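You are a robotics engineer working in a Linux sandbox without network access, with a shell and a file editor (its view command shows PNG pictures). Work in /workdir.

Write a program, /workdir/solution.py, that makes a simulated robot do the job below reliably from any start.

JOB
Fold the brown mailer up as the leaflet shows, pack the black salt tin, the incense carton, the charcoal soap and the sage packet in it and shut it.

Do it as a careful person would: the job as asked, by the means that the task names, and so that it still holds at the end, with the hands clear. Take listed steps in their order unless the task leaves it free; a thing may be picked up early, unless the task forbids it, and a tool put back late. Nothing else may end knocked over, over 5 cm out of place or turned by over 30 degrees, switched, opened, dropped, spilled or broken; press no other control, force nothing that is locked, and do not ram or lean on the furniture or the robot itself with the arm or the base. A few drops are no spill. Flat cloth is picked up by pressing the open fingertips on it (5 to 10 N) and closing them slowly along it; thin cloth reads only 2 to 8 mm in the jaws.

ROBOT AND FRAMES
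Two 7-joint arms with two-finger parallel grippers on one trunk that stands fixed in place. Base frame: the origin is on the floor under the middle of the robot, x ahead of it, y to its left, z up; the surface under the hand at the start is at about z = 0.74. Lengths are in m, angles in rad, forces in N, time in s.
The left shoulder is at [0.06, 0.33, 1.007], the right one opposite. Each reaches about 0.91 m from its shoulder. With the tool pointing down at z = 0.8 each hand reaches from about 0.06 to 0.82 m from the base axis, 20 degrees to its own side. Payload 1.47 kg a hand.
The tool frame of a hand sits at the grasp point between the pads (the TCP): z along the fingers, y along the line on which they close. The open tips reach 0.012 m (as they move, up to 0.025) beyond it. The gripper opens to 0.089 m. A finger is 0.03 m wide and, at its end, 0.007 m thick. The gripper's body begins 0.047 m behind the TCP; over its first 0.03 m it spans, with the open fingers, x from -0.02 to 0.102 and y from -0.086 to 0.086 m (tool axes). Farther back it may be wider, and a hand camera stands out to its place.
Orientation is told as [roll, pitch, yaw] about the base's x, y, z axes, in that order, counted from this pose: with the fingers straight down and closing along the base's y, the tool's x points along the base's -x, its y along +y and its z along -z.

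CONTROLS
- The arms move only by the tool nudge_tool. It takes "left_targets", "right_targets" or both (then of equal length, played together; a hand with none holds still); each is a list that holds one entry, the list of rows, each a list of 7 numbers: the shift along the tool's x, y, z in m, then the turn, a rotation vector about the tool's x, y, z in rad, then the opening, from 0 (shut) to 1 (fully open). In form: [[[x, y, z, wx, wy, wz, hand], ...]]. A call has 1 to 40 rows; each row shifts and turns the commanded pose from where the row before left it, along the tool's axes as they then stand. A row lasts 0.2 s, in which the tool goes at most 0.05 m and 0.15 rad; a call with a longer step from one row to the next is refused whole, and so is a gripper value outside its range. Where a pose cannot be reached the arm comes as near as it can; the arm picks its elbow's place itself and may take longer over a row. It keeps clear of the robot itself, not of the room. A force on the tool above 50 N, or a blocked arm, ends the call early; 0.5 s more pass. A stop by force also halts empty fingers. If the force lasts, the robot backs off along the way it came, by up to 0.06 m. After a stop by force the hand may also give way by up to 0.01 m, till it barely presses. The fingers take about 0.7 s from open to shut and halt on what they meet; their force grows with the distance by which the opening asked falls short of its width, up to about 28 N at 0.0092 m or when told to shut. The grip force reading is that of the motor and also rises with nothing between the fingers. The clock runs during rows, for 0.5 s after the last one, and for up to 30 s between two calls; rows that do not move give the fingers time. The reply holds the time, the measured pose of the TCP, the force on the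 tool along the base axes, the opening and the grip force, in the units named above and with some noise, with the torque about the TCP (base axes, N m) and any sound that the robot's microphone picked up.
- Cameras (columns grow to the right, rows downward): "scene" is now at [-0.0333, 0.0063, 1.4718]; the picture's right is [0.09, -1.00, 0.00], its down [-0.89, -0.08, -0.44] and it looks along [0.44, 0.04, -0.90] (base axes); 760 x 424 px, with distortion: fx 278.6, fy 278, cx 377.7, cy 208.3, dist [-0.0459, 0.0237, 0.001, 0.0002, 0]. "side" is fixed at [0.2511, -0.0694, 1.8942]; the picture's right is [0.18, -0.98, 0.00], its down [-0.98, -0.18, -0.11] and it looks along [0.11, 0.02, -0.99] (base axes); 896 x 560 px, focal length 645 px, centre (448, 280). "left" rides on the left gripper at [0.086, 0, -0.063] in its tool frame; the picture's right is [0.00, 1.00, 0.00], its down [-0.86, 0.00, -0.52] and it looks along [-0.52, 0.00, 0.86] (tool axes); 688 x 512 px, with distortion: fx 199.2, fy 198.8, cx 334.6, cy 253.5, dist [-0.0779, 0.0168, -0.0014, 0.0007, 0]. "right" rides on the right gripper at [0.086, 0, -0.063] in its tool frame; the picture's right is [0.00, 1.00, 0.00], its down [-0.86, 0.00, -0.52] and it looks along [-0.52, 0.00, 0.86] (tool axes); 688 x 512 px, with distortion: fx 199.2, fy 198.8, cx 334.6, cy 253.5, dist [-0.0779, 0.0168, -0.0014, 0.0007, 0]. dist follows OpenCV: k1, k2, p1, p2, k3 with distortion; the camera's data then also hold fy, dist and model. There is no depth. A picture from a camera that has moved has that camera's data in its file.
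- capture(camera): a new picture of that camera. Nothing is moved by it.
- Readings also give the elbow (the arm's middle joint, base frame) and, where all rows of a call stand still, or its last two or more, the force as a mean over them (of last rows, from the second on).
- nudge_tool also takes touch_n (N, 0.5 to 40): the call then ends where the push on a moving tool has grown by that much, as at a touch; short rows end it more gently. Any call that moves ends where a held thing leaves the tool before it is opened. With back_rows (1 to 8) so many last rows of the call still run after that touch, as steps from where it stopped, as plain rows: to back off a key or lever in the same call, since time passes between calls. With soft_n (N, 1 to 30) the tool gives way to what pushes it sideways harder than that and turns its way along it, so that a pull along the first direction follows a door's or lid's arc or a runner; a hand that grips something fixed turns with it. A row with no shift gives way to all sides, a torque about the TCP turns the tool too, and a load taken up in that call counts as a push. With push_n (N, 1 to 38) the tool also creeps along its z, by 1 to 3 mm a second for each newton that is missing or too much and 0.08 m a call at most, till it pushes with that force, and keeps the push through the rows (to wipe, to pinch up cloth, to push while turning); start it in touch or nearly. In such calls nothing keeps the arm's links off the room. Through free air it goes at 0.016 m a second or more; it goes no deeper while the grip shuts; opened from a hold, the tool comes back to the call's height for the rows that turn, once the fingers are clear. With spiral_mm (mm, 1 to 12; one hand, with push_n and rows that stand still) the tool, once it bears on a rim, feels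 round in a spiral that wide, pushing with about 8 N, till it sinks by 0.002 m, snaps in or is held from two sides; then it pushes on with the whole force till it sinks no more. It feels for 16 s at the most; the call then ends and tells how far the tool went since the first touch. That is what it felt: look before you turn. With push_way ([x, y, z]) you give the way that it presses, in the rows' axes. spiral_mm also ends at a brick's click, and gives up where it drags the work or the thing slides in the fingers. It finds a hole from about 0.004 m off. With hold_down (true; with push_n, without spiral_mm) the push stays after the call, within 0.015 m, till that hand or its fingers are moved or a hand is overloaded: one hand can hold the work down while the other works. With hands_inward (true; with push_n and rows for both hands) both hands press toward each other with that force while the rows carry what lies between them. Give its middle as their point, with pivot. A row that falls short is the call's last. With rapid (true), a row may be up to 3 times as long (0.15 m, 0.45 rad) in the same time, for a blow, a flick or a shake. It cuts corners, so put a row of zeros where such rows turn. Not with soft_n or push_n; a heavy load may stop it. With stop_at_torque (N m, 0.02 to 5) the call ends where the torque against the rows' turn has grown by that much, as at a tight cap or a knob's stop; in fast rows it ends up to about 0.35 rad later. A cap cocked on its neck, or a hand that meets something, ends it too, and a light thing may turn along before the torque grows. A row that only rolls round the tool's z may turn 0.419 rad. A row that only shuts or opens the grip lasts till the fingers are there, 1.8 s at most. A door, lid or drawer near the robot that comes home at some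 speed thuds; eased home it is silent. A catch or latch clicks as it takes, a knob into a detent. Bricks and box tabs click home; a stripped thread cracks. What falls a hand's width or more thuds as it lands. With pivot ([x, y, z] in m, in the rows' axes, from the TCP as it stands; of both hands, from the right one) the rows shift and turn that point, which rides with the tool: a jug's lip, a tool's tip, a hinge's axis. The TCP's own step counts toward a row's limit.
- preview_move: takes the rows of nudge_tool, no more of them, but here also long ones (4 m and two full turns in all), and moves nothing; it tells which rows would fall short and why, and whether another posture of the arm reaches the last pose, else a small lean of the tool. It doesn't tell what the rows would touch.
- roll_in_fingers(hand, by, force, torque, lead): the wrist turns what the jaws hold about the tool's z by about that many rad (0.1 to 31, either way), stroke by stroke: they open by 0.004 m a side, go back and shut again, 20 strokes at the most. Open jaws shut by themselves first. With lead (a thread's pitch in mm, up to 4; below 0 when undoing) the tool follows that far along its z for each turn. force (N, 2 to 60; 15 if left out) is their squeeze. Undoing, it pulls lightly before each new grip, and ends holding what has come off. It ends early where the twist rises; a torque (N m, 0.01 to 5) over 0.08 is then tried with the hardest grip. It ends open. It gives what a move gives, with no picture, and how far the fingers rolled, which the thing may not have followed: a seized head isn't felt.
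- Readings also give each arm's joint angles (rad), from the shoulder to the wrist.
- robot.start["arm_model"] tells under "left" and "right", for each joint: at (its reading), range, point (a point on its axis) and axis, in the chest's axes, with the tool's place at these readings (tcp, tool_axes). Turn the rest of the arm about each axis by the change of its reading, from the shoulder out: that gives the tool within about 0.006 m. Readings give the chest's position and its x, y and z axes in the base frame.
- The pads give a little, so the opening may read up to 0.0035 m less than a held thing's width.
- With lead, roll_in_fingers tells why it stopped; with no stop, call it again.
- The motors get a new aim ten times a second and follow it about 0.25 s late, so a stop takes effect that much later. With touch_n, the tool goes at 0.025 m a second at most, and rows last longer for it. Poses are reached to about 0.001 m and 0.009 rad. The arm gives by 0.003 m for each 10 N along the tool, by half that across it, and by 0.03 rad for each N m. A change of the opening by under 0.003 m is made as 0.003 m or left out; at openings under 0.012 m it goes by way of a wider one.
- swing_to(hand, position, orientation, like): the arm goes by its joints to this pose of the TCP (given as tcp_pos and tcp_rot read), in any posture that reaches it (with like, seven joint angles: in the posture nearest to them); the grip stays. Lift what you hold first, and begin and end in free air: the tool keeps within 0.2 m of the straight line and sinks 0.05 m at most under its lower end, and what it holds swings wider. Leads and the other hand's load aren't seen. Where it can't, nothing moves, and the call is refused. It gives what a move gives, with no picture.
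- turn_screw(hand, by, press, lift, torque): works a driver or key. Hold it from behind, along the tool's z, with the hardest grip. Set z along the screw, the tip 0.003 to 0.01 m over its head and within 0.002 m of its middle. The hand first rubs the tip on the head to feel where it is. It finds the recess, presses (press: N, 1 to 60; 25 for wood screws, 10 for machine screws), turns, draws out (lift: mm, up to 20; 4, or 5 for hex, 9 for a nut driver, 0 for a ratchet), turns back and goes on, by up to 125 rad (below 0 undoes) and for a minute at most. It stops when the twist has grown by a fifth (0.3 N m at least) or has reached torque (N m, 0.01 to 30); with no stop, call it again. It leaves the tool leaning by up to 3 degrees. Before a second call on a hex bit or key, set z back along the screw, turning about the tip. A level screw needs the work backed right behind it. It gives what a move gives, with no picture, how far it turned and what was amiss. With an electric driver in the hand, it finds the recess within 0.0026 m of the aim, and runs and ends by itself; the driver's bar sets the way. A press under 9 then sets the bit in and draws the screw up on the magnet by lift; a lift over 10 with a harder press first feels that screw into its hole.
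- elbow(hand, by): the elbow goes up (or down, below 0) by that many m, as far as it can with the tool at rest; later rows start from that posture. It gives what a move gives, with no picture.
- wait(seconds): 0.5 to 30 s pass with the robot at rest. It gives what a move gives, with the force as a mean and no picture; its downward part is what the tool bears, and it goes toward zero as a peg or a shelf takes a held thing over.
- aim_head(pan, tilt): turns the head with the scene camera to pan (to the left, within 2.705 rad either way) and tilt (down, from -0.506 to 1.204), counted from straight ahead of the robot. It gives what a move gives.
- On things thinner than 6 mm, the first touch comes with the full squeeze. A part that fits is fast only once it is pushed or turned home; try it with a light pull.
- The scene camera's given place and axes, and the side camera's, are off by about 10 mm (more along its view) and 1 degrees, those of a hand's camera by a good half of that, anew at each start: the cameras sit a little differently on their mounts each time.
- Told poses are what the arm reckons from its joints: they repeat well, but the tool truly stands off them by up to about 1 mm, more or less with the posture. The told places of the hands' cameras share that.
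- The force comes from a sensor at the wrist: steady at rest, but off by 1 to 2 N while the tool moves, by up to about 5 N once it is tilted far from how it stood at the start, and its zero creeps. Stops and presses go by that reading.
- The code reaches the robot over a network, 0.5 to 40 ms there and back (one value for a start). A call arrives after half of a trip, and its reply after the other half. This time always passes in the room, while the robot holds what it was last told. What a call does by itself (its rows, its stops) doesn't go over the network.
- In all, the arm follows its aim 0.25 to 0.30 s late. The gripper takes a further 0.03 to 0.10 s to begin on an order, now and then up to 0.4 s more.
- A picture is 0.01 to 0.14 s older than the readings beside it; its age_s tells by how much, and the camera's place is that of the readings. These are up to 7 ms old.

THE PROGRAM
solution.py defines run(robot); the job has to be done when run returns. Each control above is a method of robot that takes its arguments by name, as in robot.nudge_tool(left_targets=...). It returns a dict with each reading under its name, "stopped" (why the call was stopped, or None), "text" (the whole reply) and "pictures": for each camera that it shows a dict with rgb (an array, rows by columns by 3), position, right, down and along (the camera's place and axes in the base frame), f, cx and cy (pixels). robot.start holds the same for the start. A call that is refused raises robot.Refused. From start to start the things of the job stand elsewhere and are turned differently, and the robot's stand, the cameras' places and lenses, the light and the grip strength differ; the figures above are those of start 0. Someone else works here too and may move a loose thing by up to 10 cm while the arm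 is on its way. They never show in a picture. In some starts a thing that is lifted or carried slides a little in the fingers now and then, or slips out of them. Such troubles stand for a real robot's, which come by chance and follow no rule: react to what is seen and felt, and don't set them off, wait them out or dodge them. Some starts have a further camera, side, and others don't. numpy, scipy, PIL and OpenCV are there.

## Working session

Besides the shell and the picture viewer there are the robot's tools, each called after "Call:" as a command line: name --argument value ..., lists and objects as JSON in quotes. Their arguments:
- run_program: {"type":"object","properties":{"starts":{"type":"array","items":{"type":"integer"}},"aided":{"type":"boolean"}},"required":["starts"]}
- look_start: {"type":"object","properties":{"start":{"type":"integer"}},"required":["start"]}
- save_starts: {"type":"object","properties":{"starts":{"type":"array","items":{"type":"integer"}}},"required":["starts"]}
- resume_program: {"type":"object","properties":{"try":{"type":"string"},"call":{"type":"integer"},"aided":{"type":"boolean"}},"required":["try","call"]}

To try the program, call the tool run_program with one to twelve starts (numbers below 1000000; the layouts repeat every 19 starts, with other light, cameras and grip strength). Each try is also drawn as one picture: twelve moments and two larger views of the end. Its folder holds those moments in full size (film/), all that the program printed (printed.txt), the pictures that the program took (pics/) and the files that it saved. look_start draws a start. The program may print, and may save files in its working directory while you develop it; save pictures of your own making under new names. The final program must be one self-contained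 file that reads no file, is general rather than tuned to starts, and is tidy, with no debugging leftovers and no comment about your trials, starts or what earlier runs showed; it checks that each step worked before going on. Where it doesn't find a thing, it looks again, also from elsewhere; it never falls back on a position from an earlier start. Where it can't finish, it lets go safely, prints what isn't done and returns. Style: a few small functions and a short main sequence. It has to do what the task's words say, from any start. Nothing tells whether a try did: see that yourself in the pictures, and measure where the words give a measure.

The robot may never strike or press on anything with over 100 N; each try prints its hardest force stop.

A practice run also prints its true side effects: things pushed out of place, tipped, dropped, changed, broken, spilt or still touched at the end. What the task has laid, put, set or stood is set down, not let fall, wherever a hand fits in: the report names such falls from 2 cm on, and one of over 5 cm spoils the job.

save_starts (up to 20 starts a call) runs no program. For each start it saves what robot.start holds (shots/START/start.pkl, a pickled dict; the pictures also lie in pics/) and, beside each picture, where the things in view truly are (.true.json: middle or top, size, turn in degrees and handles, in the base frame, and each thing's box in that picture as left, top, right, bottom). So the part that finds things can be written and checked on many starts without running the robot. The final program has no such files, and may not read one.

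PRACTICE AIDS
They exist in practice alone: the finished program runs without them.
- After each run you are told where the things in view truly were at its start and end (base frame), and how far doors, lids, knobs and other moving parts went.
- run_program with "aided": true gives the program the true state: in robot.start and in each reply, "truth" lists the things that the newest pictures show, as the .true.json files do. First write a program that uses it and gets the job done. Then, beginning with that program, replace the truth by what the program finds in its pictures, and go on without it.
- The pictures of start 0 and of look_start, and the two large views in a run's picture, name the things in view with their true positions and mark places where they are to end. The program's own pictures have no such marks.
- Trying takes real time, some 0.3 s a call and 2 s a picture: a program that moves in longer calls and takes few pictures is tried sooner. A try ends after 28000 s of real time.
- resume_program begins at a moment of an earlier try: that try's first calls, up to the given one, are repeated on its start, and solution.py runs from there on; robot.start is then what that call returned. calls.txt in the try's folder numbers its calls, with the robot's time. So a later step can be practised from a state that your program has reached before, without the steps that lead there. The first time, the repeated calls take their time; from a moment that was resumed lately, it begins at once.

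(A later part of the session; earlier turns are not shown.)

```bash
cd /workdir; cat dev/f/shut.py; cat dev/f/hook.py
```

```text
def hold_wall(b, hand, M):
    def at(z):
        return M.pose((-.03, SIDE[hand] * .09, z), SIDE[hand] * 5, (-8, 0))

    home(b, hand, M, SIDE[hand] * 40)
    b.move(hand, [at(.12)])
    b.settle(hand, at(.08))
    b.hold_down(hand, 35)
    M.look()


def fold_wing(b, hand, M):
    """Push a wing of the upright lid round so far that it springs back to about square."""
    s, last = SIDE[hand], 138 if M.angles[hand + ' wing'] < 45 else 142

    def at(deg, z=.122):
        a, r = np.radians(deg), np.interp(deg, (0, 60), (.045, .042))
        give = np.interp(deg, (-30, 0, 30, 90, 150), (0, .008, .008, 0, -.007))
        return M.pose((.0563 - give - r * np.sin(a), s * (.082 + r * np.cos(a)), z), OUT[hand], (np.interp(deg, (20, 130), (0, -18)), s * 45))

    hold_wall(b, OTHER[hand], M)
    b.swing(hand, at(-40, .22))
    b.settle(hand, at(-40))
    b.move(hand, [at(t) for t in np.arange(-40, 45, 8)], step=.012)
    b.move(hand, [at(t) for t in [*np.linspace(45, last, 14), *[last] * 12, *np.linspace(last, 45, 10)]], step=.012, touch_n=16)
    b.move(hand, [at(45), at(45, .2)])
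    for hand in HANDS:
        home(b, hand, M)


def tuck_pose(M, lid, tuck, press=.002):
    """The pose that holds the lid and its tuck flap at these angles: on the flap's edge at first, then on its face."""
    def on_flap(down, out):
        a, c = np.radians(lid), np.radians(lid + tuck)
        return vec(.0563 - .1095 * np.sin(a) - down * np.sin(c) + out * np.cos(c), .0647 + .1095 * np.cos(a) + down * np.cos(c) + out * np.sin(c))

    lean = np.interp(lid + tuck, (100, 150), (0, -10))
    if lid + tuck <= 90:
        u, z = on_flap(.056, .0015) + (.0017, -press)
    else:
        u, z = on_flap(.04, .0015 - press) + .0143 * vec(-np.cos(np.radians(lean)), np.sin(np.radians(lean)))
    return M.pose((u, 0, z), 0, (lean, 0), .03)


def back_stop(b, M):
    """Set the left fingertips behind the box, so that it can't be pushed away."""
    def at(u, v, z):
        return M.pose((u, v, z), 175, (30, 22))

    b.swing('left', at(.09, .22, .15))
    b.move('left', [at(.095, .17, .05)])
    b.settle('left', at(.09, 0, .035))
    b.move('left', [at(.071, 0, .035)], step=.01)
    return [at(.09, 0, .035), at(.095, .17, .05), at(.09, .22, .15)]


def lead_lid(b, M, way):
    """Take the lid and its tuck flap through these pairs of angles, then draw the fingers back."""
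    poses = [tuck_pose(M, *angles) for p, q in zip(way, way[1:]) for angles in np.linspace(p, q, 10)]
    b.move('right', poses, step=.008, touch_n=25)
    b.move('right', [b.here('right', M.R @ vec(-.012, 0, .002))], step=.003)


def tuck_in(b, M):
    """Crease the tuck flap and the lid, and lead the flap's tip in behind the front wall."""
    b.swing('right', M.pose((-.03, -.2, .27), -20, (0, 0), .03))
    b.settle('right', tuck_pose(M, 1, 10, -.02))
    b.move('right', [tuck_pose(M, 1, 10, -.005)])
    b.touch('right', (0, 0, -.012), 4)
    way = [(1, 10), (3, 75), (50, 78), (70, 73), (85, 56), (50, 84), (52, 104)]
    for more in (0, 2, 4, 6):
        lead_lid(b, M, way + [(56, 110 + more), (62, 111 + more), (68, 108 + more)])
        M.angles['tuck'] = 100
        if M.measure('lid', 68) > 60:
            return
        way = [(M.angles['lid'], M.measure('tuck', 90))]
        b.move('right', [M.pose((-.13, 0, .1), 0, (-10, 0), .03), tuck_pose(M, *way[0], -.015)], touch_n=10)
    raise Stuck('the tuck flap does not go in')


def press_lid(b, hand, M):
    """Press the lid home and take both hands away."""
    b.move(hand, [M.pose((-.085, 0, .14), 0, (-10, 0), .03), M.pose((-.03, 0, .14), 0, (0, 0), .03)])
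    b.move(hand, [M.pose((-.035, 0, z), 0, (0, 0), .03) for z in (.1, .061)], touch_n=12)
    b.robot.wait(seconds=3)
    home(b, hand, M, SIDE[hand] * 40, over=.17)
    M.angles['tuck'] = 90


def shut(b, M):
    """Wings in, tuck flap in, lid down."""
    for hand in HANDS:
        fold(b, hand, M, fold_wing, hand + ' wing', 89, 78)
    way_out = back_stop(b, M)
    M.look()
    tuck_in(b, M)
    fold(b, 'right', M, press_lid, 'lid', 90, 84)
    b.move('left', way_out)
    home(b, 'left', M)

import json, time, pickle, sys
np.set_printoptions(suppress=True, precision=3, linewidth=200)
_log = open('log.txt', 'w'); _shots = open('shots.pk', 'wb'); _calls = open('calls.pk', 'wb')
def print(*a):
    _log.write(' '.join(str(x) for x in a) + '\n'); _log.flush()
TH, STATE = {}, {'n': 0, 'shots': 0, 'step': ''}
def _who():
    f, out = sys._getframe(2), []
    while f and f.f_code.co_name != 'run':
        if f.f_code.co_name[0] not in '_<' and f.f_code.co_name not in ('go', 'move', 'view', 'look', 'call', 'fold', 'fold_up', 'get_ready', 'measure'): out.append(f.f_code.co_name)
        f = f.f_back
    return '/'.join(out[::-1][-3:])
def _name(n): return {'front wall': 'front', 'back wall': 'back', 'tuck flap': 'tuck'}.get(n, n).replace('outer wall', 'wall').replace('wall top', 'rim').replace('inner wall', 'lining').replace('lid wing', 'wing')
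class Loud:
    def __init__(self, robot): self.robot, self.start, self.Refused = robot, robot.start, robot.Refused
    def __getattr__(self, name):
        def call(**k):
            STATE['n'] += 1
            r = getattr(self.robot, name)(**k)
            if name == 'capture':
                p = dict(r['pictures'][k['camera']]); rgb = p.pop('rgb'); T = {t['name']: t for t in r.get('truth') or []}; TH.update(T); STATE.setdefault('fresh', {}).update(T)
                pickle.dump(dict(tag=_who(), hand=k['camera'], pic=p, png=cv2.imencode('.png', rgb)[1], truth=r.get('truth'), n=STATE['n'], now=STATE.get('now'),
                                 mount=STATE['b'].mount.get(k['camera'], np.zeros(6)).copy()), _shots); _shots.flush(); STATE['shots'] += 1
            elif 'chest axes' in r['text']:
                STATE['now'] = {k: v for k, v in r.items() if k.startswith(('left', 'right', 'time'))}
                pickle.dump(dict(n=STATE['n'], who=_who(), call=name, args=k, **STATE['now']), _calls); _calls.flush()
                for e in r['text'].split('chest axes')[1].split('\n')[1:]:
                    if not e.startswith(('head pan', 'stops so', 'hardest press')) and 'held thing left' not in e * (not STATE['b'].carrying) and 'changed by as much' not in e and not ('touch_n' in k and 'touch' in e and 'touch' in _who()) and 'push_n' not in k or 'click' in e:
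                        print('  #%d %s: %s' % (STATE['n'], _who(), e[:150]))
            return r
        return call
_init = Hands.__init__
def _hands(self, robot):
    STATE['b'] = self; _init(self, Loud(robot))
Hands.__init__ = _hands
_go = Hands.go
def _loud_go(self, *a, **k):
    r = _go(self, *a, **k)
    for h in HANDS:
        if h in a[0] and 'rise' not in _who() and 'settle' not in _who():
            e = 1000 * (self.pose(h)[0] - self.aim[h][0])
            if np.abs(e).max() > 6 and np.abs(self.force(h)).max() < 3: print('  SHORT', STATE['n'], _who(), h, self.pose(h)[0], np.round(e, 1), self.now[h + '_joint angles'])
    return r
Hands.go = _loud_go
def true_state(T):
    A = {_name(n[13:]): t['now'] for n, t in T.items() if 'now' in t}; m = T.get('brown mailer')
    return m and vec(*m['centre'][:2], (m['yaw'] + 270) % 360 - 180), A
def _short(n): return ''.join(w[0] for w in n.split()) if ' ' in n and n.split()[1] != 'wing' else n[0] + 'g' if ' ' in n else n
CHEAT = False; SIDECAM = True
_look = Mailer.look
def _loud_look(self, *a, **k):
    STATE['fresh'] = {}; before = (self.place.copy(), dict(self.angles)); r = _look(self, *a, **k); n = STATE['n']
    if TH and SIDECAM:
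        for cam in ('side', 'scene'):
            if cam in self.b.robot.start['pictures'] or cam == 'scene' and 'brown mailer' not in STATE['fresh']:
                self.b.robot.capture(camera=cam); break
    p, A = true_state(STATE['fresh'])
    pickle.dump(dict(look=n, who=_who(), before=before, args=a, place=self.place.copy(), angles=dict(self.angles), true=(p, A), mount={h: m.copy() for h, m in self.b.mount.items()},
        wide={h: self.b.arm[h].wide for h in HANDS}, room='room' in STATE and (STATE['room'].desk, STATE['room'].stand, [g.place for g in STATE['room'].goods])), _calls); _calls.flush()
    e = None if p is None else (self.place - p + (0, 0, 180)) % (1e9, 1e9, 360) - (0, 0, 180) if 0 else np.r_[(self.place - p)[:2] * 1e3, (self.place[2] - p[2] + 180) % 360 - 180]
    changed = [k for k in sorted(A) if abs(A[k] - SEEN.get(k, 0)) > 2.5]; SEEN.update({k: A[k] for k in changed})
    print(n, _who(), self.place if e is None else 'e' + str(np.round(e, 1)), ' '.join('%s=%.0f/%.0f' % (_short(k), A[k], self.angles.get(k, 0)) for k in changed))
    for g in STATE['room'].goods if 'room' in STATE else []:
        t = STATE['fresh'].get(g.name)
        if t and g.place is not None and t['centre'][2] > .78: print('    held', g.name, np.round((np.array(t['centre']) - (*g.place[:2], .8285)) * 1e3, 1), t.get('tilt'))
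    if CHEAT:
        if e is not None and (np.abs(e[:2]).max() > 2.5 or abs(e[2]) > 1.3): self.place = p; print('    cheat')
        self.angles.update({k: v for k, v in A.items() if k in self.angles or abs(v) > 2})
    return r
Mailer.look = _loud_look
_find = Room.find
def _loud_find(self, good, *a, **k):
    r = _find(self, good, *a, **k); t = TH.get(good.name)
    if t and r is not None:
        print(STATE['n'], 'find', good.name, 'e', np.round(np.r_[(np.array(r[:2]) - t['centre'][:2]) * 1e3, 0 if good.round else (r[2] - t['yaw'] + (0 if 'sage' in good.name else 90)) % 180 - 90], 1))
    else: print(STATE['n'], 'find', good.name, r)
    return r
Room.find = _loud_find
def _noted(name):
    f = globals()[name]
    def _w(*a, **k):
        r = f(*a, **k); b = STATE['b']
        if name == 'calibrate': p = true_state(TH)[0]; print(STATE['n'], 'calibrate', r, p is not None and np.round((r - p) * (1e3, 1e3, 1), 1), [np.round(m * (1e3, 1e3, 1e3, 57, 57, 57), 1) for m in b.mount.values()])
        if name == 'pick': print(STATE['n'], 'pick', a[3].name, a[4], r, b.now[a[4] + '_opening'], b.now[a[4] + '_gripper_force'])
        if name == 'crease_angle': print(STATE['n'], 'crease', a[3], r)
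        if name == 'fell_inside': print(STATE['n'], 'inside', a[3].name, r)
        if name == 'slide': print(STATE['n'], 'slide', a[1], a[2][0], a[2][-1])
        if name == 'pry_once' and not r: print(STATE['n'], 'pry slipped')
        if name == 'work_places': print('work', r, 'desk', a[0].desk, 'stand', a[0].stand)
        return r
    globals()[name] = _w
for _n in ('fell_inside', 'crease_angle', 'calibrate', 'pick', 'slide', 'pry_once', 'work_places'): _noted(_n)
OLD = {}; SEEN = {}
def ang(b, tag='', cams=('side',)):
    STATE['fresh'] = {}
    for c in cams:
        b.robot.capture(camera=c if c in b.robot.start['pictures'] or c in HANDS else 'scene')
    p, A = true_state(STATE['fresh'])
    for w, e in (('back', 1), ('front', -1)):
        for s in HANDS:
            t = STATE['fresh'].get('brown mailer %s %s ear' % (s, w))
            if t and w not in A and abs(t['axis'][2]) > .01:
                a = np.array(t['axis']) * np.sign(t['axis'][2]); A[w] = np.degrees(np.arctan2(a[2], a[0] * e))
    print(STATE['n'], tag, '' if p is None or np.abs((p - OLD.get(0, 0)) / (1, 1, 1000)).max() < .0015 else OLD.update({0: p}) or p, ' '.join('%s=%.1f' % (_short(k), A[k]) for k in sorted(A) if abs(A[k] - OLD.get(k, 0)) > .5)); OLD.update(A)
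    return p, A
def resume(robot):
    b = Hands(robot); S = RESUME; STATE['n'] = S['n']
    for h in HANDS: b.mount[h][:] = S['mount'][h]; b.arm[h].wide = S['wide'][h]
    M = Mailer(b, S['place']); M.angles = dict(S['angles']); room = None
    if S.get('room'):
        room = Room.__new__(Room); room.desk, room.stand = map(np.array, S['room'][:2]); room.front = room.desk[0] - DESK[0] / 2; room.goods = goods(); STATE['room'] = room
        for g, p in zip(room.goods, S['room'][2]): g.place = None if p is None else np.array(p)
    return b, M, room
_rinit = Room.__init__
def _room(self, *a): STATE['room'] = self; _rinit(self, *a)
Room.__init__ = _room
```

```bash
cd /workdir; cat dev/f/fold.py dev/f/mailer.py
```

```text
def hold(b, hand, M, u, v, lean=(0, 0), gap=0., over=.05, yaw=None):
    """Hold the mailer down on the table at a flat spot."""
    def at(z):
        return M.pose((u, v, z), OUT[hand] if yaw is None else yaw, lean, gap)

    b.move(hand, [at(over)])
    b.settle(hand, at(.025))
    b.move(hand, [at(.012)])
    b.hold_down(hand, 35)
    M.look()


def pry_once(b, hand, c, length, top, push, gap=.04):
    """Press a pad on the edge of a flat flap and lift it by friction; True if it held."""
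    lean = np.degrees(.0042 / gap)
    b.move(hand, [c.place(length + .01, .04, lean, gap)])
    b.settle(hand, c.place(length + .01, .008, lean, gap))
    b.touch(hand, (0, 0, -.02))
    z = c.tip(b.pose(hand), gap)[1]
    out, r, dz = c.frame.R @ np.r_[c.out, 0], length, 0
    for _ in range(8):
        b.move(hand, [c.place(r, z + dz, lean, gap)] * 3, step=.004)
        force, lifted = b.force(hand), c.tip(b.pose(hand), gap)[1] - z
        if abs(push - force @ out) < .15 * push and lifted < .0004:
            break
        r -= np.clip(push - force @ out, -5, 5) * .0007
        dz -= lifted if lifted > .0002 else -.0003 * max(0, force[2] - 1)
    for deg in np.linspace(0, top, int(top / 6) + 1)[1:]:
        b.move(hand, [c.arc(r, deg, lean, gap, z + dz)] * 3, step=.004)
        felt = b.force(hand) @ (out * np.cos(np.radians(deg)) + vec(0, 0, np.sin(np.radians(deg))))
        if felt < .25 * push:
            break
        r -= np.clip(push - felt, -2, 2) * .0007
    b.move(hand, [c.arc(r + .002, deg * .6, lean, gap, z + dz), c.arc(length + .012, deg / 3, lean, gap, z)], step=.005)
    return felt >= .25 * push


def pry(b, hand, c, length, top, push):
    if not any(pry_once(b, hand, c, length, top, push) for _ in range(4)):
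        raise Stuck('a flap would not lift')


def sweep(c, table, first, last, z=.001):
    """Poses along a table of (angle, radius, lean) about a crease."""
    deg, r, lean = np.array(table).T
    return [c.arc(np.interp(t, deg, r), t, np.interp(t, deg, lean), FULL, z) for t in np.linspace(first, last, int(abs(last - first) / 5) + 1)]


def front_wall(b, hand, M):
    """Pry the front wall up and fold it well past upright, as it springs back."""
    b.swing(hand, M.pose((-.11, 0, .09), -90, (0, 0), FULL))
    hold(b, OTHER[hand], M, .018, -.045, (20, 0))
    if M.angles['front'] < 15:
        pry(b, hand, Crease(M, (-.0563, -.03), (-1, 0), -90), .0632, 40, 11.5)
        M.look({'front': 15})
    c = Crease(M, (-.0563, .068), (-1, 0), -90)
    b.move(hand, [c.place(.08, .02, 12)])
    b.settle(hand, c.place(.075, .004, 12))
    table = [(0, .057, 12), (20, .054, 12), (45, .048, 12), (70, .045, 12), (160, .045, 12)]
    b.move(hand, sweep(c, table, 0, 0, .003), step=.005)
    b.move(hand, sweep(c, table, 0, 146, .003) + sweep(c, table, 146, 146, .003) * 15 + sweep(c, table, 146, 65, .003), step=.01)
    home(b, hand, M)


def back_wall(b, hand, M):
    """Pry the tuck flap up, get a finger under it and raise it with the lid and the back wall as one."""
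    other, c = OTHER[hand], Crease(M, (.0563, 0), (1, 0), -90)
    b.rise(other, TABLE + .05)
    if M.angles['back'] < 15:
        hold(b, other, M, .15, -.005, (-15, 0))
        b.move(hand, [M.pose((.27, .13, .08), -90, (0, 0), .04)])
        pry(b, hand, Crease(M, (.229, .025), (1, 0), -90), .056, 32, 11.5)
        M.angles['tuck'] = 9
        b.rise(other, TABLE + .05)
        b.move(other, [M.pose((.09, -.02, .04), 90, (0, 0), .05), M.pose((.02, -.12, .04), 90, (0, -8), .05)])
    else:
        b.move(hand, [M.pose((.24, .26, .08), -90, (0, 0), FULL), M.pose((.26, .12, .03), -90, (6, 0), FULL)], touch_n=10)
    hold(b, other, M, 0, -.19, (0, -8), .05, over=.04)
    b.move(hand, [c.place(.24, .03, 6)])
    b.settle(hand, c.place(.24, .002, 6))
    table = [(0, .2245, 6), (10, .2237, 8), (30, .222, 15), (45, .2205, 22), (60, .216, 24), (80, .203, 15), (110, .199, 5), (180, .199, 5)]
    b.move(hand, sweep(c, table, 0, 0), step=.005)
    b.move(hand, sweep(c, table, 0, 149) + sweep(c, table, 149, 149) * 25 + sweep(c, table, 149, 72), step=.02)
    home(b, hand, M, over=.28)
    M.angles['lid'] = 3


def back_ear(b, hand, M):
    """Reach in from the side, under the lid's wing, and draw the ear round with the far finger."""
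    s = SIDE[hand]
    way = [M.pose((u, s * v, z), OUT[hand], (back, s * out), .025, s) for u, v, z, back, out in (
        (.07, .2, .1, -12, 35), (.086, .175, .045, -12, 35), (.086, .135, .021, -12, 35), (.056, .135, .021, -12, 35), (.04, .13, .02, -12, 32),
        (.028, .118, .019, -10, 20), (.022, .102, .017, -10, 8), (.021, .088, .016, -10, 0), (.023, .077, .016, -10, -3), (.0305, .069, .016, -10, -3))]
    b.move(hand, way[:1])
    b.settle(hand, way[1])
    b.move(hand, way[2:] + way[-1:] * 12 + way[-2:-6:-1], step=.008)
    b.move(hand, [M.pose((.02, s * .15, .03), OUT[hand], (-10, s * 20), .025, s), M.pose((0, s * .18, .1), OUT[hand], (-5, s * 10), .025, s)])
    home(b, hand, M)


def front_ear(b, hand, M):
    """Push the ear round with shut fingers, low down so that the wall isn't tipped over."""
    s = SIDE[hand]

    def at(deg, z=.011):
        r, a = np.interp(deg, (-40, 0), (.05, .04)), np.radians(deg)
        return M.pose((r * np.sin(a) - .063, s * (.0898 + r * np.cos(a)), z), s * 30,
                      (np.interp(deg, (30, 70), (-8, 0)), s * np.interp(deg, (0, 45), (0, 12))))

    b.swing(hand, at(-40, .18))
    b.settle(hand, at(-40, .07))
    b.move(hand, [at(t) for t in [*range(-40, 121, 8), *[121] * 12, *range(115, 30, -8)]], step=.012)
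    home(b, hand, M)


def side_up(b, hand, M):
    """Raise a side wall, with the other hand on the mailer's floor."""
    s, other = SIDE[hand], OTHER[hand]

    def at(d, z):
        return M.pose((-.025, s * (.0932 + d), z), 180, (np.interp(d, (0, .1), (-8, 0)), s * np.interp(d, (.06, .12), (12, 22))))

    home(b, other, M, -s * 40, over=.17)
    b.move(other, [M.pose((-.01, -s * .05, .17))])
    hold(b, other, M, -.003, -s * .03, over=.1, yaw=0)
    b.swing(hand, M.pose((-.02, s * .26, .17), 180, (0, 0), .04))
    if M.angles[hand + ' wall'] < 15:
        pry(b, hand, Crease(M, (-.012, s * .1564), (0, s), 180), .0693, 55, 6)
    b.move(hand, [b.here(hand, (0, 0, .015)), at(.16, .04)])
    b.settle(hand, at(.145, .004))
    way = [at(d, z) for d, z in ((.131, .004), (.122, .013), (.113, .024), (.1, .04), (.08, .06), (.055, .08), (.03, .092), (.005, .098), (-.02, .097))]
    b.move(hand, way + way[-1:] * 10, step=.008, touch_n=12)
    b.move(hand, [at(d, z) for d, z in ((.005, .098), (.05, .085), (.12, .06), (.13, .16))], step=.01)
    home(b, hand, M)
    home(b, other, M, over=.17)
    M.angles.update({hand + ' rim': 8, hand + ' lining': 17})


def hold_ears(b, hand, M, push=11):
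    """Draw the front and back walls upright by the slanted ends of the ears on this side, and keep them so."""
    def at(deg, dz, v=.091):
        a = np.radians(deg)
        return M.pose((0, SIDE[hand] * v, .0665 * np.cos(a) + dz), OUT[hand], (-2, 0), 2 * (.0503 - .0665 * np.sin(a)))

    b.move(hand, [at(18, .1, .07), at(18, .03, .07), at(18, .02)])
    b.settle(hand, at(18, .014))
    if not b.touch(hand, (0, 0, -.025), 3):
        raise Stuck(f'the {hand} ears are not in place')
    dz = b.pose(hand)[0][2] - at(18, 0)[0][2]
    for deg in (18, 18, 22, 26, 30, 34, 38, 41):
        dz -= np.clip(push - b.force(hand)[2], -5, 6) * .0004
        b.move(hand, [at(deg, dz)] * 3)
    b.move(hand, [b.here(hand)] * 6, push_n=14, hold_down=True)
    M.look({'front': 90.5, 'back': 90, 'lid': 0, hand + ' wall': 35})


def by_wall(M, hand, d, z, gap=0., lean=0, yaw=0):
    """The pose with the inner fingertip this far outside a side wall's crease."""
    s = SIDE[hand]
    return M.pose((-.008, s * (.0932 + d), z), s * yaw, (0, s * lean), gap, -s)


def roll_in(b, hand, M):
    """Roll a side wall's lining over the ears and down into the box."""
    at, b.clicks = partial(by_wall, M, hand), 0
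    b.swing(hand, at(.135, .18, yaw=40))
    b.settle(hand, at(.135, .06, yaw=40))
    b.move(hand, [at(.08, .075, yaw=30), at(.04, .081, yaw=15), at(.012, .079)], step=.01)
    # Shut fingers crease the narrow rim; then one finger backs the wall while the other bends the lining down.
    b.move(hand, [at(.003, .079), at(-.004, .078), at(-.011, .073), at(-.017, .063)], step=.002)
    b.move(hand, [at(-.017, .073, gap) for gap in np.linspace(0, .036, 10)], step=.004)
    b.move(hand, [at(-.019, .057, .036, 8, 8), *(at(-.018, .056, gap, 8, 8) for gap in (.031, .026, .021, .021)), at(-.016, .049, .019, 4, 4)], step=.002)
    b.move(hand, [at(-.016, .049, .019, 4, 4), at(-.024, .043, .028), at(-.028, .022, .032), at(-.028, .008, .032)], step=.004)
    b.move(hand, [at(.0015 - gap, .02 - .35 * gap, gap) for gap in np.arange(.0285, .014, -.0035)])


def lock(b, hand, M):
    """Tap the lining outward till its tabs stand over their slots, then press on the wall; they click home."""
    at = partial(by_wall, M, hand)
    for first in (.0102, .0105, .01, .0108):
        b.move(hand, [at(-.0034 - gap / 2, .015, gap) for ask in np.arange(first, .007, -.0005) for gap in [ask + .0035] * 2 + [ask] * 5])
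        b.move(hand, [at(-.0034 - gap / 2, .015, gap) for gap in (.018, .018, .03, .03)])
        b.rise(hand, TABLE + .11)
        b.settle(hand, at(-.004, .08))
        b.hold_down(hand, 20)
        if b.clicks:
            M.angles.update({f'{hand} {part}': 90 for part in ('wall', 'rim', 'lining', 'front ear', 'back ear')}, back=89)
            return
        b.rise(hand, TABLE + .11)
        b.settle(hand, at(-.02, .085, .034))
        b.move(hand, [at(-.02, .015, .034)], step=.01, touch_n=10)
        b.move(hand, [at(-.0034 - gap / 2, .015, gap) for gap in (.026, .02, .014)])
    raise Stuck(f'the {hand} wall did not lock')


def fold(b, hand, M, step, name, rest, least):
    """Repeat a step till a crease is seen to stay folded far enough."""
    M.angles.setdefault(name, 0)
    for _ in range(3):
        step(b, hand, M)
        if M.measure(name, rest) >= least:
            return
    raise Stuck(f'the "{name}" crease does not stay folded')


def fold_up(b, M, place):
    """Front and back walls up, their ears in, and the side walls rolled over the ears and locked."""
    for hand in HANDS:
        home(b, hand, M)
    fold(b, 'left', M, front_wall, 'front', 77, 65)
    draw_near(b, M, place)
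    fold(b, 'left', M, back_wall, 'back', 75, 65)
    for hand in HANDS:
        if hand == 'right':
            home(b, hand, M)
            hold(b, 'left', M, 0, .19, (0, 8), .05, over=.04)
        fold(b, hand, M, back_ear, hand + ' back ear', 82, 68)
        fold(b, hand, M, front_ear, hand + ' front ear', 82, 68)
    home(b, 'left', M)
    for hand in HANDS:
        fold(b, hand, M, side_up, hand + ' wall', 47, 30)
    hold_ears(b, 'right', M)
    for hand in HANDS:
        roll_in(b, hand, M)
        lock(b, hand, M)
        home(b, OTHER[hand], M, over=.17)
        M.look()
    home(b, 'right', M, over=.17)


class Mailer(Frame):
    """The mailer as last seen: its origin is under the middle of its floor, u points to the lid, v to the left."""

    def __init__(self, b, place):
        super().__init__(place)
        self.b, self.angles = b, {}

    def look(self, expected=()):
        """Take a picture with each hand and bring the place up to date, given the creases' expected angles."""
        self.angles.update(expected)
        views = [self.b.view(h) for h in HANDS]
        starts = self.place, search_mailer(views, self.angles, self.place, vec(.1, .1, 32))
        near, far = (fit_mailer(views, start, self.angles, list(self.angles)) for start in starts)
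        self.place = (far if far[0] > 1.3 * near[0] else near)[1]
        return views

    def measure(self, name, expected):
        """Look whether a crease rests at about the expected angle; returns that angle or the lesser one found."""
        before, views = self.place, self.look({name: expected})
        if crease_angle(views, self.place, self.angles, name, expected) != expected:
            self.place = before
            self.look({name: crease_angle(views, before, self.angles, name, expected)})
        return self.angles[name]

    def covers(self, place, margin=0.):
        return (np.abs(np.subtract(place, self.place) @ self.R)[:2] < vec(.0563, .0932) + margin).all()


def survey(b, higher=0.):
    """Pictures of the whole table from both hands, each turned four ways."""
    views = []
    for hand in HANDS:
        b.rise(hand, TABLE + .38)
    for x, y, z, yaw in ((.36, .22, .39, 15), (.38, .25, .36, 90), (.36, .22, .29, 180), (.34, .18, .27, 270)):
        for hand in HANDS:
            b.swing(hand, Frame((0, 0, 0)).pose((x, SIDE[hand] * y, z + higher), SIDE[hand] * yaw, (0, 0), FULL))
        views += [b.view(h) for h in HANDS]
    return views


def calibrate(b, views):
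    """Find the flat blank, and from its known shape how the cameras sit on the hands."""
    place = search_mailer(views[:2], {}, vec(.45, 0, 0), vec(.24, .4, 176))
    return fit_mailer(views, place, {}, mounts=list(b.mount.values()), spans=(12, 8, 4, 2, 2))[1]


def home(b, hand, M, yaw=None, over=.12):
    """Take a hand up and out to its own side, open it and set its posture afresh."""
    b.rise(hand, TABLE + over)
    p, R, gap = M.pose((-.03, SIDE[hand] * .26, .2), OUT[hand] if yaw is None else yaw, (0, 0), FULL)
    if abs(b.now[hand + '_joint angles'][6]) > 2:
        b.travel(hand, [b.here(hand, (0, 0, max(0, p[2] - b.aim[hand][0][2])), gap)])
    else:
        Q = b.aim[hand][1]
        b.travel(hand, [(p, turned(np.cross(Q[:, 2], R[:, 2])) @ Q, gap)])
    b.swing(hand, (p, R, gap))


def slide(b, spots, path, force=9):
    """Press on the blank with both hands and take it along a path."""
    def poses(places, z):
        return {h: [Frame((*placed(spots[h], p), 0)).pose((0, 0, z[h]), OUT[h]) for p in places] for h in HANDS}

    b.go(poses(path[:1], dict.fromkeys(HANDS, .17)))
    for hand in HANDS:
        b.swing(hand, b.here(hand))
    b.go(poses(path[:1], dict.fromkeys(HANDS, .02)))
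    b.go(poses(path[:1], dict.fromkeys(HANDS, -.005)), touch_n=3)
    z = {h: Frame(path[0]).tip(b.pose(h), 0)[2] for h in HANDS}
    for _ in range(3):
        z = {h: z[h] - (force - b.force(h)[2]) * .0004 for h in HANDS}
        b.go(poses(path[[0] * 3], z))
    b.go(poses(path, z), step=.005, touch_n=15)
    b.go(poses(path[-1:], dict.fromkeys(HANDS, .17)))


def make_room(b, M, room, first, later):
    """Slide the blank to where it can be folded, and first put aside what lies in the way."""
    for _ in range(20):
        for hand in HANDS:
            home(b, hand, Frame(first))
        M.look()
        off = np.hypot(*(M.place - first)[:2]) > .01 or abs((M.place[2] + 180) % 360 - 180) > 3
        path = slide_path(room, M.place, first) if off else M.place[None]
        busy = np.vstack([placed(BLANK, p) for p in path] + [placed(BESIDE, later)])
        in_the_way = [g for g in room.goods if apart(g.place, busy) < .06]
        if in_the_way:
            park(b, M, room, in_the_way[0], busy)
        elif off:
            spots, path = stroke(room, path)
            if len(path) < 2:
                break
            slide(b, spots, path)
            M.place = path[-1]
        else:
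            return
    raise Stuck('there is no room to fold the mailer')


def draw_near(b, M, place):
    """With its front wall up, the mailer can stand so near the table's edge that its far end is in easy reach."""
    for _ in range(3):
        if M.place[0] < place[0] + .012:
            return
        home(b, 'right', M)
        slide(b, {h: (0, SIDE[h] * .195) for h in HANDS}, np.linspace(M.place, place, 10))
        M.place = place
        for hand in HANDS:
            home(b, hand, M)
        M.look()
    raise Stuck('the mailer does not slide')
```

```bash
cd /workdir; cat dev/f/see.py dev/f/room.py; cat dev/f/e.py; cat dev/q.sh dev/l.sh
```

```text
TABLE = .74         # height of the table top
BOARD = .003        # thickness of the mailer's board


def mirrored(half):
    return half + [(u, -v) for u, v in half[::-1]]


# The blank, laid flat: for each panel the one it hangs on, a point and the direction of that crease, and its outline.
PANELS = {
    'floor': (None, None, None, mirrored([(-.0563, .0932), (.0563, .0932)])),
    'front': ('floor', (-.0563, 0), (0, 1), mirrored([(-.111, .003), (-.1195, .01), (-.1195, .0898), (-.0563, .0898)])),
    'back': ('floor', (.0563, 0), (0, -1), mirrored([(.0563, .0898), (.1195, .0898)])),
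    'lid': ('back', (.1195, 0), (0, -1), mirrored([(.1195, .082), (.229, .082)])),
    'tuck': ('lid', (.229, 0), (0, -1), mirrored([(.229, .077), (.269, .077), (.28, .072), (.2855, .061)]))}
for side, s in SIDE.items():
    for name, parent, outline in (
            ('wall', 'floor', [(-.058, .0932), (-.058, .1564), (.058, .1564), (.058, .0932)]),
            ('rim', side + ' wall', [(-.054, .1564), (-.054, .1631), (.054, .1631), (.054, .1564)]),
            ('lining', side + ' rim', [(-.054, .1631), (-.0505, .225), (.0505, .225), (.054, .1631)]),
            ('front ear', 'front', [(-.1163, .0898), (-.1163, .12), (-.1, .1423), (-.06, .1423), (-.06, .0898)]),
            ('back ear', 'back', [(.06, .0898), (.06, .1423), (.1, .1423), (.1163, .12), (.1163, .0898)]),
            ('wing', 'lid', [(.1215, .082), (.127, .101), (.137, .114), (.153, .127), (.169, .136), (.204, .136), (.2215, .082)])):
        PANELS[f'{side} {name}'] = (parent, (0, s * outline[0][1]), (s, 0), [(u, s * v) for u, v in outline[::s]])


def along(outline, step):
    """Points along a clockwise outline, and the outward direction at each."""
    points, outward = [], []
    for a, b in zip(np.array(outline), np.roll(outline, -1, 0)):
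        n = int(max(1, np.linalg.norm(b - a) / step))
        points += [(*(a + (b - a) * (i + .5) / n), 0) for i in range(n)]
        outward += [vec(a[1] - b[1], b[0] - a[0], 0) / np.linalg.norm(b - a)] * n
    return np.array(points), np.array(outward)


EDGES = {name: along(panel[3], .005) for name, panel in PANELS.items()}


def panels(place, angles):
    """Axes and origin of each panel, with the floor at place (x, y, yaw) and the creases folded by these angles."""
    out = {'floor': (rot('z', place[2]), vec(*place[:2], TABLE + BOARD / 2))}
    for name, (parent, point, axis, _) in list(PANELS.items())[1:]:
        (R, t), Q, point = out[parent], turned(np.radians(angles.get(name, 0)) * vec(*axis, 0)), vec(*point, 0)
        out[name] = R @ Q, t + R @ (point - Q @ point)
    return out


def edges(place, angles):
    """Points on all panels' edges, with the outward direction and the panel's normal at each."""
    parts = [(EDGES[n][0] @ R.T + t, EDGES[n][1] @ R.T, np.tile(R[:, 2], (len(EDGES[n][0]), 1))) for n, (R, t) in panels(place, angles).items()]
    return [np.vstack(p) for p in zip(*parts)]


class View:
    """A picture from a hand's camera. Its mounting error (shift and turn) is shared by all its views."""

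    def __init__(self, picture, mount):
        self.mount, self.position = mount, np.array(picture['position'])
        self.axes = np.array([picture[k] for k in ('right', 'down', 'along')])
        self.focal, self.centre = vec(picture['f'], picture.get('fy', picture['f'])), vec(picture['cx'], picture['cy'])
        self.dist = picture.get('dist', [0] * 5)
        self.rgb = cv2.GaussianBlur(picture['rgb'].astype(np.float32), (0, 0), .6)
        red, _, blue = cv2.split(self.rgb)
        self.brown, self.shade = (red - blue) / (red + blue + 40), np.log(self.rgb + 20)
        table = self.sample(self.shade, self.project(np.mgrid[.3:.7:20j, -.5:.5:50j, TABLE:1].T.reshape(1, -1, 3)))[0]
        table = table[table[:, 1] > 4.5]
        if len(table):
            self.shade -= np.median(table[np.argsort(table[:, 0] - table[:, 2])[:len(table) // 2 + 1]], 0)

    def project(self, points):
        X = ((points - self.position) @ self.axes.T - self.mount[:3]) @ turned(self.mount[3:])
        x, y = (X[..., i] / np.maximum(X[..., 2], .01) for i in (0, 1))
        (k1, k2, p1, p2, k3), r = self.dist, x * x + y * y
        bent = np.stack([x * k + 2 * p1 * x * y + p2 * (r + 2 * x * x), y * k + p1 * (r + 2 * y * y) + 2 * p2 * x * y], -1)
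        return np.clip(bent * self.focal + self.centre, -2000, 2000)

    def sample(self, image, pixels):
        """The image's values at these pixels; NaN beyond its border."""
        grid = pixels.reshape(-1, pixels.shape[-2], 2).astype(np.float32)
        out = cv2.remap(image, grid, None, cv2.INTER_LINEAR, borderValue=[np.nan] * 4)
        return out.reshape(pixels.shape[:-1] + image.shape[2:])

    def across(self, points, outward, normal):
        """Pixels of edge points, and the outward direction across the edge in the picture."""
        at = self.project(points)
        run = self.project(points + np.cross(normal, outward) * 1e-4) - at
        way = run[..., ::-1] * (1, -1) / (np.linalg.norm(run, axis=-1, keepdims=True) + 1e-12)
        return at, way * np.sign(((self.project(points + outward * 1e-4) - at) * way).sum(-1, keepdims=True))

    def cover(self, points):
        """The part of the picture that the panels with these edge points fill."""
        cover = np.zeros_like(self.brown)
        for part in np.split(self.project(points), np.cumsum([len(e[0]) for e in EDGES.values()])[:-1]):
            cv2.fillConvexPoly(cover, cv2.convexHull(np.round(part * 16).astype(np.int32)), 1, shift=4)
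        return cover

    def outline(self, place, angles, span):
        """Match the mailer's outline with the brown in the picture: which edge points, on which face, lie where."""
        points, outward, normal = edges(place, angles)
        at, way = self.across(points, outward, normal)
        face = np.sign(((self.project(points + normal * 1e-4) - at) * way).sum(1, keepdims=True)) * BOARD / 2
        at, steps = self.project(points + normal * face), np.arange(-span - 1.5, span + 1.6, .5)
        line = at[:, None] + way[:, None] * steps[:, None]
        brown = self.sample(self.brown, line)
        fall = np.nan_to_num(brown[:, :-4] - brown[:, 4:])
        best = fall[:, 1:-1].argmax(1) + 1
        a, b, c = (fall[np.arange(len(at)), best + i] for i in (-1, 0, 1))
        offset = steps[best + 2] + .25 * (c - a) / np.maximum(2 * b - a - c, 1e-6)
        good = (b > .06) & (b >= np.maximum(a, c)) & (self.sample(self.cover(points), line)[:, steps >= 2].max(1) == 0)
        return good, face[good], (at + way * offset[:, None])[good], way[good]

    @cached_property
    def grain(self):
        """Direction (doubled) and strength of the edges on and round the brown parts of the picture."""
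        down, right = np.gradient(self.shade, axis=(0, 1))
        slope, near = right + 1j * down, cv2.dilate((self.brown > .15).astype(np.uint8), np.ones((3, 3)))
        edge = (slope ** 2).sum(-1) / ((np.abs(slope) ** 2).sum(-1) + .1 ** 2) * near
        return np.dstack([edge.real, edge.imag]).astype(np.float32)

    @cached_property
    def board(self):
        """Above 0 where the picture shows board, below where it doesn't; 0 on the black fingers and the hand below them."""
        return np.clip((self.brown - .14) / .05, -.5, 1) * (self.rgb.max(-1) > 50) * (np.arange(len(self.rgb)) < 400)[:, None]

    def panel_score(self, frames, name):
        """How well the picture shows those of a panel's free edges that no other panel hides."""
        (R, t), (flat, outward), (hinge, axis) = frames[name], EDGES[name], PANELS[name][1:3]
        points, outward = flat @ R.T + t, outward @ R.T
        seen = np.abs((flat[:, :2] - hinge) @ axis[::-1]) > .012
        for other, (Q, origin) in frames.items():
            p, eye = (points - origin) @ Q, (self.position - origin) @ Q
            k = p[:, 2:] / (p[:, 2:] - eye[2] + 1e-12)
            seen &= (k[:, 0] < .01) | (k[:, 0] > 1) | ((((p + (eye - p) * k)[:, None] - EDGES[other][0]) * EDGES[other][1]).sum(-1).max(1) > 0)
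        at, way = self.across(points, outward, R[:, 2])
        length = np.linalg.norm(self.project(points + np.cross(R[:, 2], outward) * .005) - at, axis=1)
        grain = np.nan_to_num(self.sample(self.grain, at[:, None] + way[:, None] * np.arange(-2, 3)[:, None])) @ (1, 1j)
        return (((grain * (way @ (1, -1j))[:, None] ** 2).real.max(1) - .25) * np.minimum(length, 5))[seen].sum()


def fit_mailer(views, place, angles, loose=(), mounts=(), spans=(10, 5, 3, 2)):
    """Bring the model's outline onto the pictures, freeing the place, the loose angles and the given camera mounts.

    Returns how many points of the outline fit, and the place."""
    angles, count = dict(angles), len(loose)
    first = np.r_[place, [angles[n] for n in loose], np.ravel(mounts)]
    scale = np.r_[.03, .03, 15, [.8] * count, [.02, .02, .02, .04, .04, .04] * len(mounts)]

    def misses(x, matches, slack):
        state = first + x * scale
        angles.update(zip(loose, state[3:]))
        for mount, value in zip(mounts, state[3 + count:].reshape(-1, 6)):
            mount[:] = value
        points, _, normal = edges(state[:3], angles)
        miss = np.concatenate([((v.project(points[good] + normal[good] * face) - at) * way).sum(1)
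                               for v, (good, face, at, way) in zip(views, matches)])
        return np.r_[x, np.sign(miss) * slack * np.sqrt(np.log1p((miss / slack) ** 2))]

    x = np.zeros(len(first))
    for span in spans:
        matches = [v.outline((first + x * scale)[:3], angles, span) for v in views]
        x = least_squares(misses, x, args=(matches, span / 4), max_nfev=10).x
        miss = misses(x, matches, span)[len(x):]
    return (np.abs(miss) < 1).sum(), (first + x * scale)[:3]


def crease_angle(views, place, angles, name, expected):
    """The angle of a crease at which the panels that hang on it match the pictures best; in doubt the expected."""
    def hanging(top):
        return [top] + [low for n, panel in PANELS.items() if panel[0] == top for low in hanging(n)]

    def score(angle):
        frames = panels(place, {**angles, name: angle})
        area = sum((view.cover(edges(place, {**angles, name: angle})[0]) * view.board).sum() for view in views)
        return sum(view.panel_score(frames, n) for view in views for n in hanging(name)) + area / 30 + 20 * (angle >= expected - 9)

    best = max(range(expected + 9, -10, -3), key=score)
    return best if best < expected - 9 else expected


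def search_mailer(views, angles, place, spread):
    """Rough place of the mailer within this spread (x, y, yaw): where brown lies inside its edges and none outside."""
    points, outward, _ = (part[::7] for part in edges((0, 0, 0), angles))
    for step in (vec(.02, .02, 8), vec(.005, .005, 2)):
        xs, ys, yaws = (np.arange(c - h, c + h + d / 2, d) for c, h, d in zip(place, spread, step))
        shifts, best = np.stack(np.meshgrid(xs, ys, [0]), -1).reshape(-1, 1, 3), -np.inf
        probes = np.vstack([points - outward * step[0] * .8, points + outward * step[0] * .8])
        for yaw in yaws:
            brown = np.array([v.sample(v.brown, v.project(probes @ rot('z', yaw).T + shifts)) for v in views])
            score = np.nan_to_num(np.clip(brown / .1 - 1, 0, 1), nan=.5).sum(0) @ np.repeat([1, -.6], len(points))
            if score.max() > best:
                best, place = score.max(), vec(*shifts[score.argmax(), 0, :2], yaw)
        spread = step
    return place


def block(long, wide):
    return mirrored([(-long / 2, wide / 2), (long / 2, wide / 2)])


def placed(points, place):
    return np.array(points)[..., :2] @ rot('z', place[2])[:2, :2].T + place[:2]


class Map:
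    """What the views show of a level patch, seen from straight above: its edges and its colour."""

    def __init__(self, views, centre, half, z, cell):
        axes = [np.arange(c - h, c + h, cell) for c, h in zip(centre, half)]
        self.cell, self.grid = cell, np.stack(np.meshgrid(*axes, [z], indexing='ij'), -1)[:, :, 0]
        shades = np.array([view.sample(view.shade, view.project(self.grid)) for view in views])
        slope = (np.gradient(shades, axis=1) + 1j * np.gradient(shades, axis=2)) * (1 / cell)
        edges = (slope ** 2).sum(-1) * (1 / ((np.abs(slope) ** 2).sum(-1) + 30 ** 2))
        self.edges = np.nansum(edges, 0) / np.maximum(np.isfinite(edges).sum(0), 1)
        self.colour = np.ma.median(np.ma.masked_invalid(shades), 0).filled(0)

    def like(self, colour):
        """How near each spot comes to this colour, from 0 to 1; brightness counts less, as things may glare."""
        off = cv2.GaussianBlur(self.colour, (0, 0), .005 / self.cell) - colour
        light = off.mean(-1)
        return 1 / (1 + ((off - light[..., None]) ** 2).sum(-1) / .12 ** 2 + (light / .4) ** 2)

    def match(self, outline, yaws, tint=None, allowed=1):
        """Score and place (x, y, yaw) at which an outline fits best the edges and, if given, a map of its tint."""
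        def total(image, kernel):
            return cv2.filter2D(image.astype(np.float32), -1, kernel.astype(np.float32), borderType=cv2.BORDER_CONSTANT)

        size, best = int(np.linalg.norm(outline, axis=1).max() / self.cell) + 3, (-1, None)
        for yaw in yaws:
            area = np.zeros((2 * size + 1,) * 2, np.float32)
            corners = placed(outline, vec(0, 0, yaw)) / self.cell + size
            cv2.fillPoly(area, [np.round(corners[:, ::-1] * 16).astype(np.int32)], 1, shift=4)
            du, dv = np.gradient(cv2.GaussianBlur(area, (0, 0), .7))
            rim = (du + 1j * dv) ** 2 / (du ** 2 + dv ** 2).sum()
            score = (total(self.edges.real, rim.real) + total(self.edges.imag, rim.imag)) * allowed
            if tint is not None:
                score *= total(tint, area / area.sum())
            if score.max() > best[0]:
                best = score.max(), vec(*self.grid.reshape(-1, 3)[score.argmax(), :2], yaw)
        return best


class Good:
    """One of the things to be packed: its shape and colour, how it is held and where it goes."""

    def __init__(self, name, outline, colour, width, spot, ahead, lean):
        self.name, self.outline, self.colour, self.width = name, outline, colour, width
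        self.spot, self.ahead, self.lean = spot, ahead, lean
        self.round, self.place = len(outline) > 4, None


HIGH = .019         # height of all four things
DISC = [(.0245 * np.cos(a), -.0245 * np.sin(a)) for a in np.arange(24) * np.pi / 12]
DESK, STAND = (.58, 1.23), (.193, .42)      # sizes of the table and of the leaflet's foot


def goods():
    """In the order of packing. The jaws close along each outline's second axis; colours are relative to the table's."""
    return [Good('incense carton', block(.066, .036), (-.12, -.39, -.1), .036, (.016, .031), .012, -8),
            Good('charcoal soap', block(.06, .038), (.12, .12, .09), .038, (.018, -.031), .012, -9),
            Good('sage packet', block(.03, .072), (-.09, 0, -.21), .072, (-.031, 0), 0, 0),
            Good('black salt tin', DISC, (-.58, -.65, -.77), .049, (.016, 0), 0, -15)]


def apart(points, others):
    """Distance from each point to the nearest of the others, seen from above."""
    return cKDTree(np.reshape(others, (-1, np.shape(others)[-1]))[:, :2]).query(np.array(points)[..., :2])[0]


BODY = vec(*[(x, s * y, z) for s in (1, -1) for x, y, z in (        # corners of a hand and its camera, in tool axes
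    (.105, .022, -.056), (.018, .086, -.045), (-.018, .086, -.045), (.037, .05, -.077), (-.058, .02, -.077), (-.04, .05, -.077))])
BLANK = edges((0, 0, 0), {})[0][::3]
BESIDE = np.mgrid[-.05:.131:.02, -.32:.321:.02].T.reshape(-1, 2)    # where the hands work low down beside the mailer


class Room:
    """The table, the walls round it, the leaflet's stand and the things to be packed."""

    def __init__(self, views, blank):
        self.goods = goods()
        top = Map(views, (.5, 0), (.45, .85), TABLE, .005)
        self.desk = top.match(block(*DESK), [0])[1]
        self.front = self.desk[0] - DESK[0] / 2
        warm = np.clip((top.colour[..., 0] - top.colour[..., 2]) / .1, 0, 1) * (apart(top.grid, placed(BLANK, blank)) > .055)
        on_desk = (np.abs(top.grid[..., :2] - self.desk[:2]) < np.subtract(DESK, STAND) / 2 + .02).all(-1)
        self.stand = top.match(block(*STAND), range(-30, 31, 2), warm, on_desk)[1] - (.01, -.007, 0)

    def free(self, points):
        """How far points keep from the walls and the leaflet, which leans back."""
        h = points[..., 2] - TABLE if points.shape[-1] > 2 else 0
        u, v = np.moveaxis((points[..., :2] - self.stand[:2]) @ rot('z', self.stand[2])[:2, :2], -1, 0)
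        leaflet = np.maximum(np.maximum(.5 * h - u - STAND[0] / 2, np.abs(v) - STAND[1] / 2), h - .28)
        return np.minimum(leaflet, np.minimum(self.front + DESK[0] - points[..., 0], DESK[1] / 2 - np.abs(points[..., 1] - self.desk[1])))

    def find(self, good, views, centre=None, half=.15, z=TABLE + HIGH):
        """Look for a thing's top on the whole table or round a spot; its place, or None."""
        centre, half = (self.desk, np.divide(DESK, 2)) if centre is None else (centre, (half, half))
        top = Map(views, centre, half, z, .0025)
        score, place = top.match(good.outline, [0] if good.round else range(0, 180, 10), top.like(good.colour) ** 2, self.free(top.grid) > .02)
        if score < .1:
            return None
        top = Map(views, place, (.06, .06), z, .0007)
        return tuple(top.match(good.outline, [0] if good.round else place[2] + np.arange(-8, 9, 2), None, apart(top.grid, [place]) < .008)[1])

    def seek(self, good, views):
        place = self.find(good, views)
        if place is None:
            raise Stuck(f'the {good.name} is not to be seen')
        return place


def arm_length(hand, points):
    return apart(points, [(.06, SIDE[hand] * .33)])


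def work_places(room):
    """Where the mailer is best folded, in easy reach and with room for the hands: while its front wall lies flat, and after."""
    def first(place):
        return vec(max(place[0], room.front + .14), *place[1:])

    def fault(place):
        sides = room.free(placed([(u, v) for u in (-.05, .09) for v in np.arange(-.3, .41, .05)], place)).min()
        near, far = arm_length('left', placed([(-.095, .128), (.3, .025)], place))
        lacks = .02 - sides, .035 - room.free(placed(BLANK, first(place))).min(), far - .69, (.28 - near) * .3
        return np.maximum(0, lacks).sum() + .02 * np.hypot(2 * (place[0] - .39), place[1] - .04)

    best = min((vec(room.front + x, y, 0) for x in np.arange(.09, .205, .01) for y in np.arange(.03, .2, .01)), key=fault)
    return first(best), best


def slide_path(room, start, end):
    """Places through which the flat blank can slide, bowed aside as far as the leaflet and the walls demand."""
    end = end + (0, 0, 360 * np.round((start[2] - end[2]) / 360))
    t = np.linspace(0, 1, 25)[:, None]
    bow = np.minimum(1, 4 * np.minimum(t, 1 - t))

    def fault(path):
        points = np.array([placed(BLANK[::2], p) for p in path])
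        free, over = room.free(points).min(1), room.front - points[..., 0].min(1)
        return (np.maximum(0, min(.02, free[0]) - free).sum() + np.maximum(0, over - max(.05, over[0])).sum() * .3
                + .02 * np.linalg.norm(np.diff(path[:, :2], axis=0), axis=1).sum())

    return min((start + (end - start) * t + bow * (x, y, 0) for x in np.arange(-4, 4) * .025 for y in np.arange(-2, 7) * .025), key=fault)


PRESS = [(-.09, .05), (-.09, -.05), (.175, 0), (.255, 0), (0, .195), (0, -.195), (0, .125), (0, -.125)]


def stroke(room, path):
    """Two spots on the blank for the left and the right hand, and how much of the path they can take it along."""
    def usable(hand, spot):
        at = np.array([placed(spot, p) for p in path])
        p, R, _ = Frame((0, 0, 0)).pose((0, 0, 0), OUT[hand])
        body = (p + BODY * (1, .6, 1) @ R.T) + np.pad(at, ((0, 0), (0, 1)))[:, None]
        return ((at[:, 0] > room.front + .03) & (room.free(body).min(1) > .025) & (np.abs(arm_length(hand, at) - .47) < .21)
                & (SIDE[hand] * at[:, 1] > -.12)), at

    options = []
    for a, c in permutations(PRESS, 2):
        (left, p), (right, q) = usable('left', a), usable('right', c)
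        span = np.linalg.norm(p[0] - q[0])
        good = left & right & (p[:, 1] - q[:, 1] > .16) & (np.abs(path[:, 2] - path[0, 2]) < 50) & (span > .24)
        options.append((np.cumprod(good).sum(), span, a, c))
    count, _, a, c = max(options)
    return {'left': a, 'right': c}, path[:count]


def parking(room, good, busy):
    """The nearest free spot for a thing that lies in the way, and the hand that reaches both."""
    spots = np.mgrid[room.front + .05:.7:.01, -.55:.55:.01].T.reshape(-1, 2)
    others, options = [g.place for g in room.goods if g is not good], []
    for hand in HANDS:
        lacks = [3 * (.08 - apart(spots, busy)), .11 - apart(spots, others), .14 - room.free(spots), np.abs(arm_length(hand, spots) - .48) - .15,
                 -.05 - SIDE[hand] * spots[:, 1], -.05 - SIDE[hand] * good.place[1], arm_length(hand, good.place) - .68]
        fault = sum(np.maximum(0, lack) for lack in lacks) + .02 * apart(spots, [good.place])
        options.append((fault.min(), hand, spots[fault.argmin()]))
    return min(options)[1:]
def where(b, M, tag):
    STATE['fresh'] = {}
    for c in ('right', 'left', 'side'): b.robot.capture(camera=c if c in b.robot.start['pictures'] or c in HANDS else 'scene')
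    p = true_state(TH)[0]; F = Frame(p)
    print(STATE['n'], tag, 'o%.1f' % (b.now['right_opening'] * 1e3), b.force('right'), [np.round((np.array(t['centre']) - F.point(0, 0, 0)) @ F.R * 1e3, 1) for n, t in STATE['fresh'].items() if n in ('incense carton', 'charcoal soap')])
def run(robot):
    b, M, room = resume(robot); hand = 'right'
    def at(z, gap): return M.pose((.016, 0, z), 0, (-14, 0), gap)
    b.move(hand, [at(.05, 0)] * 4)
    b.move(hand, [at(.013, 0)], touch_n=6); where(b, M, 'down')
    for G in ((.004, .008, .012, .016, .02, .024), (.028, .032, .036), (.04, .044, .048), (.052,), (.056,), (.059,), (.062,), (.055,)):
        b.move(hand, [at(.013, g) for g in G + G[-1:] * 2]); where(b, M, G[-1])
    b.move(hand, [at(.09, b.gap[hand])], step=.01); where(b, M, 'up')
#!/bin/bash
# short log: drop routine lines
cd /workdir/runs; n=$(ls -d [0-9]* | sort | tail -1 | cut -d_ -f1)
for d in ${1:-$n}_start${2:-*}; do echo "== $d"; python3 - $d/log.txt <<'P'
import sys,re
for l in open(sys.argv[1]):
    l=l.rstrip()
    m=re.search(r'e ?\[ *([-\d. e+]+)\]',l)
    if m and not l.startswith('Stopped') and '#' not in l:
        v=[abs(float(x)) for x in m[1].split()]
        odd=[k for k,a,b in re.findall(r'(\w+)=(-?\d+)/(-?\d+)',l) if abs(int(a)-int(b))>8 and k!='rw']
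        if (v[0]<2.6 and v[1]<2.6 and v[2]<(3.1 if 'find' in l else 1.1)) and not odd: continue
    if re.search(r'crease (front 77|back 75|.* ear 82|.* wall 47|.* wing 89|lid 68|lid 90)$',l) or 'calibrate' in l or 'held ' in l[:10] or ' pick ' in l: continue
    print(l[:200].replace("{'left': ",'').replace("'right': ",'').replace('; the commanded pose is now the measured one',''))
P
done
#!/bin/bash
cd /workdir/runs; n=$(ls -d [0-9]* | sort | tail -1 | cut -d_ -f1); for d in ${1:-$n}_*; do echo "== $d"; cut -c1-${W:-200} $d/log.txt | grep -v "${V:-held thing left}" | tail -${T:-200}; done
```

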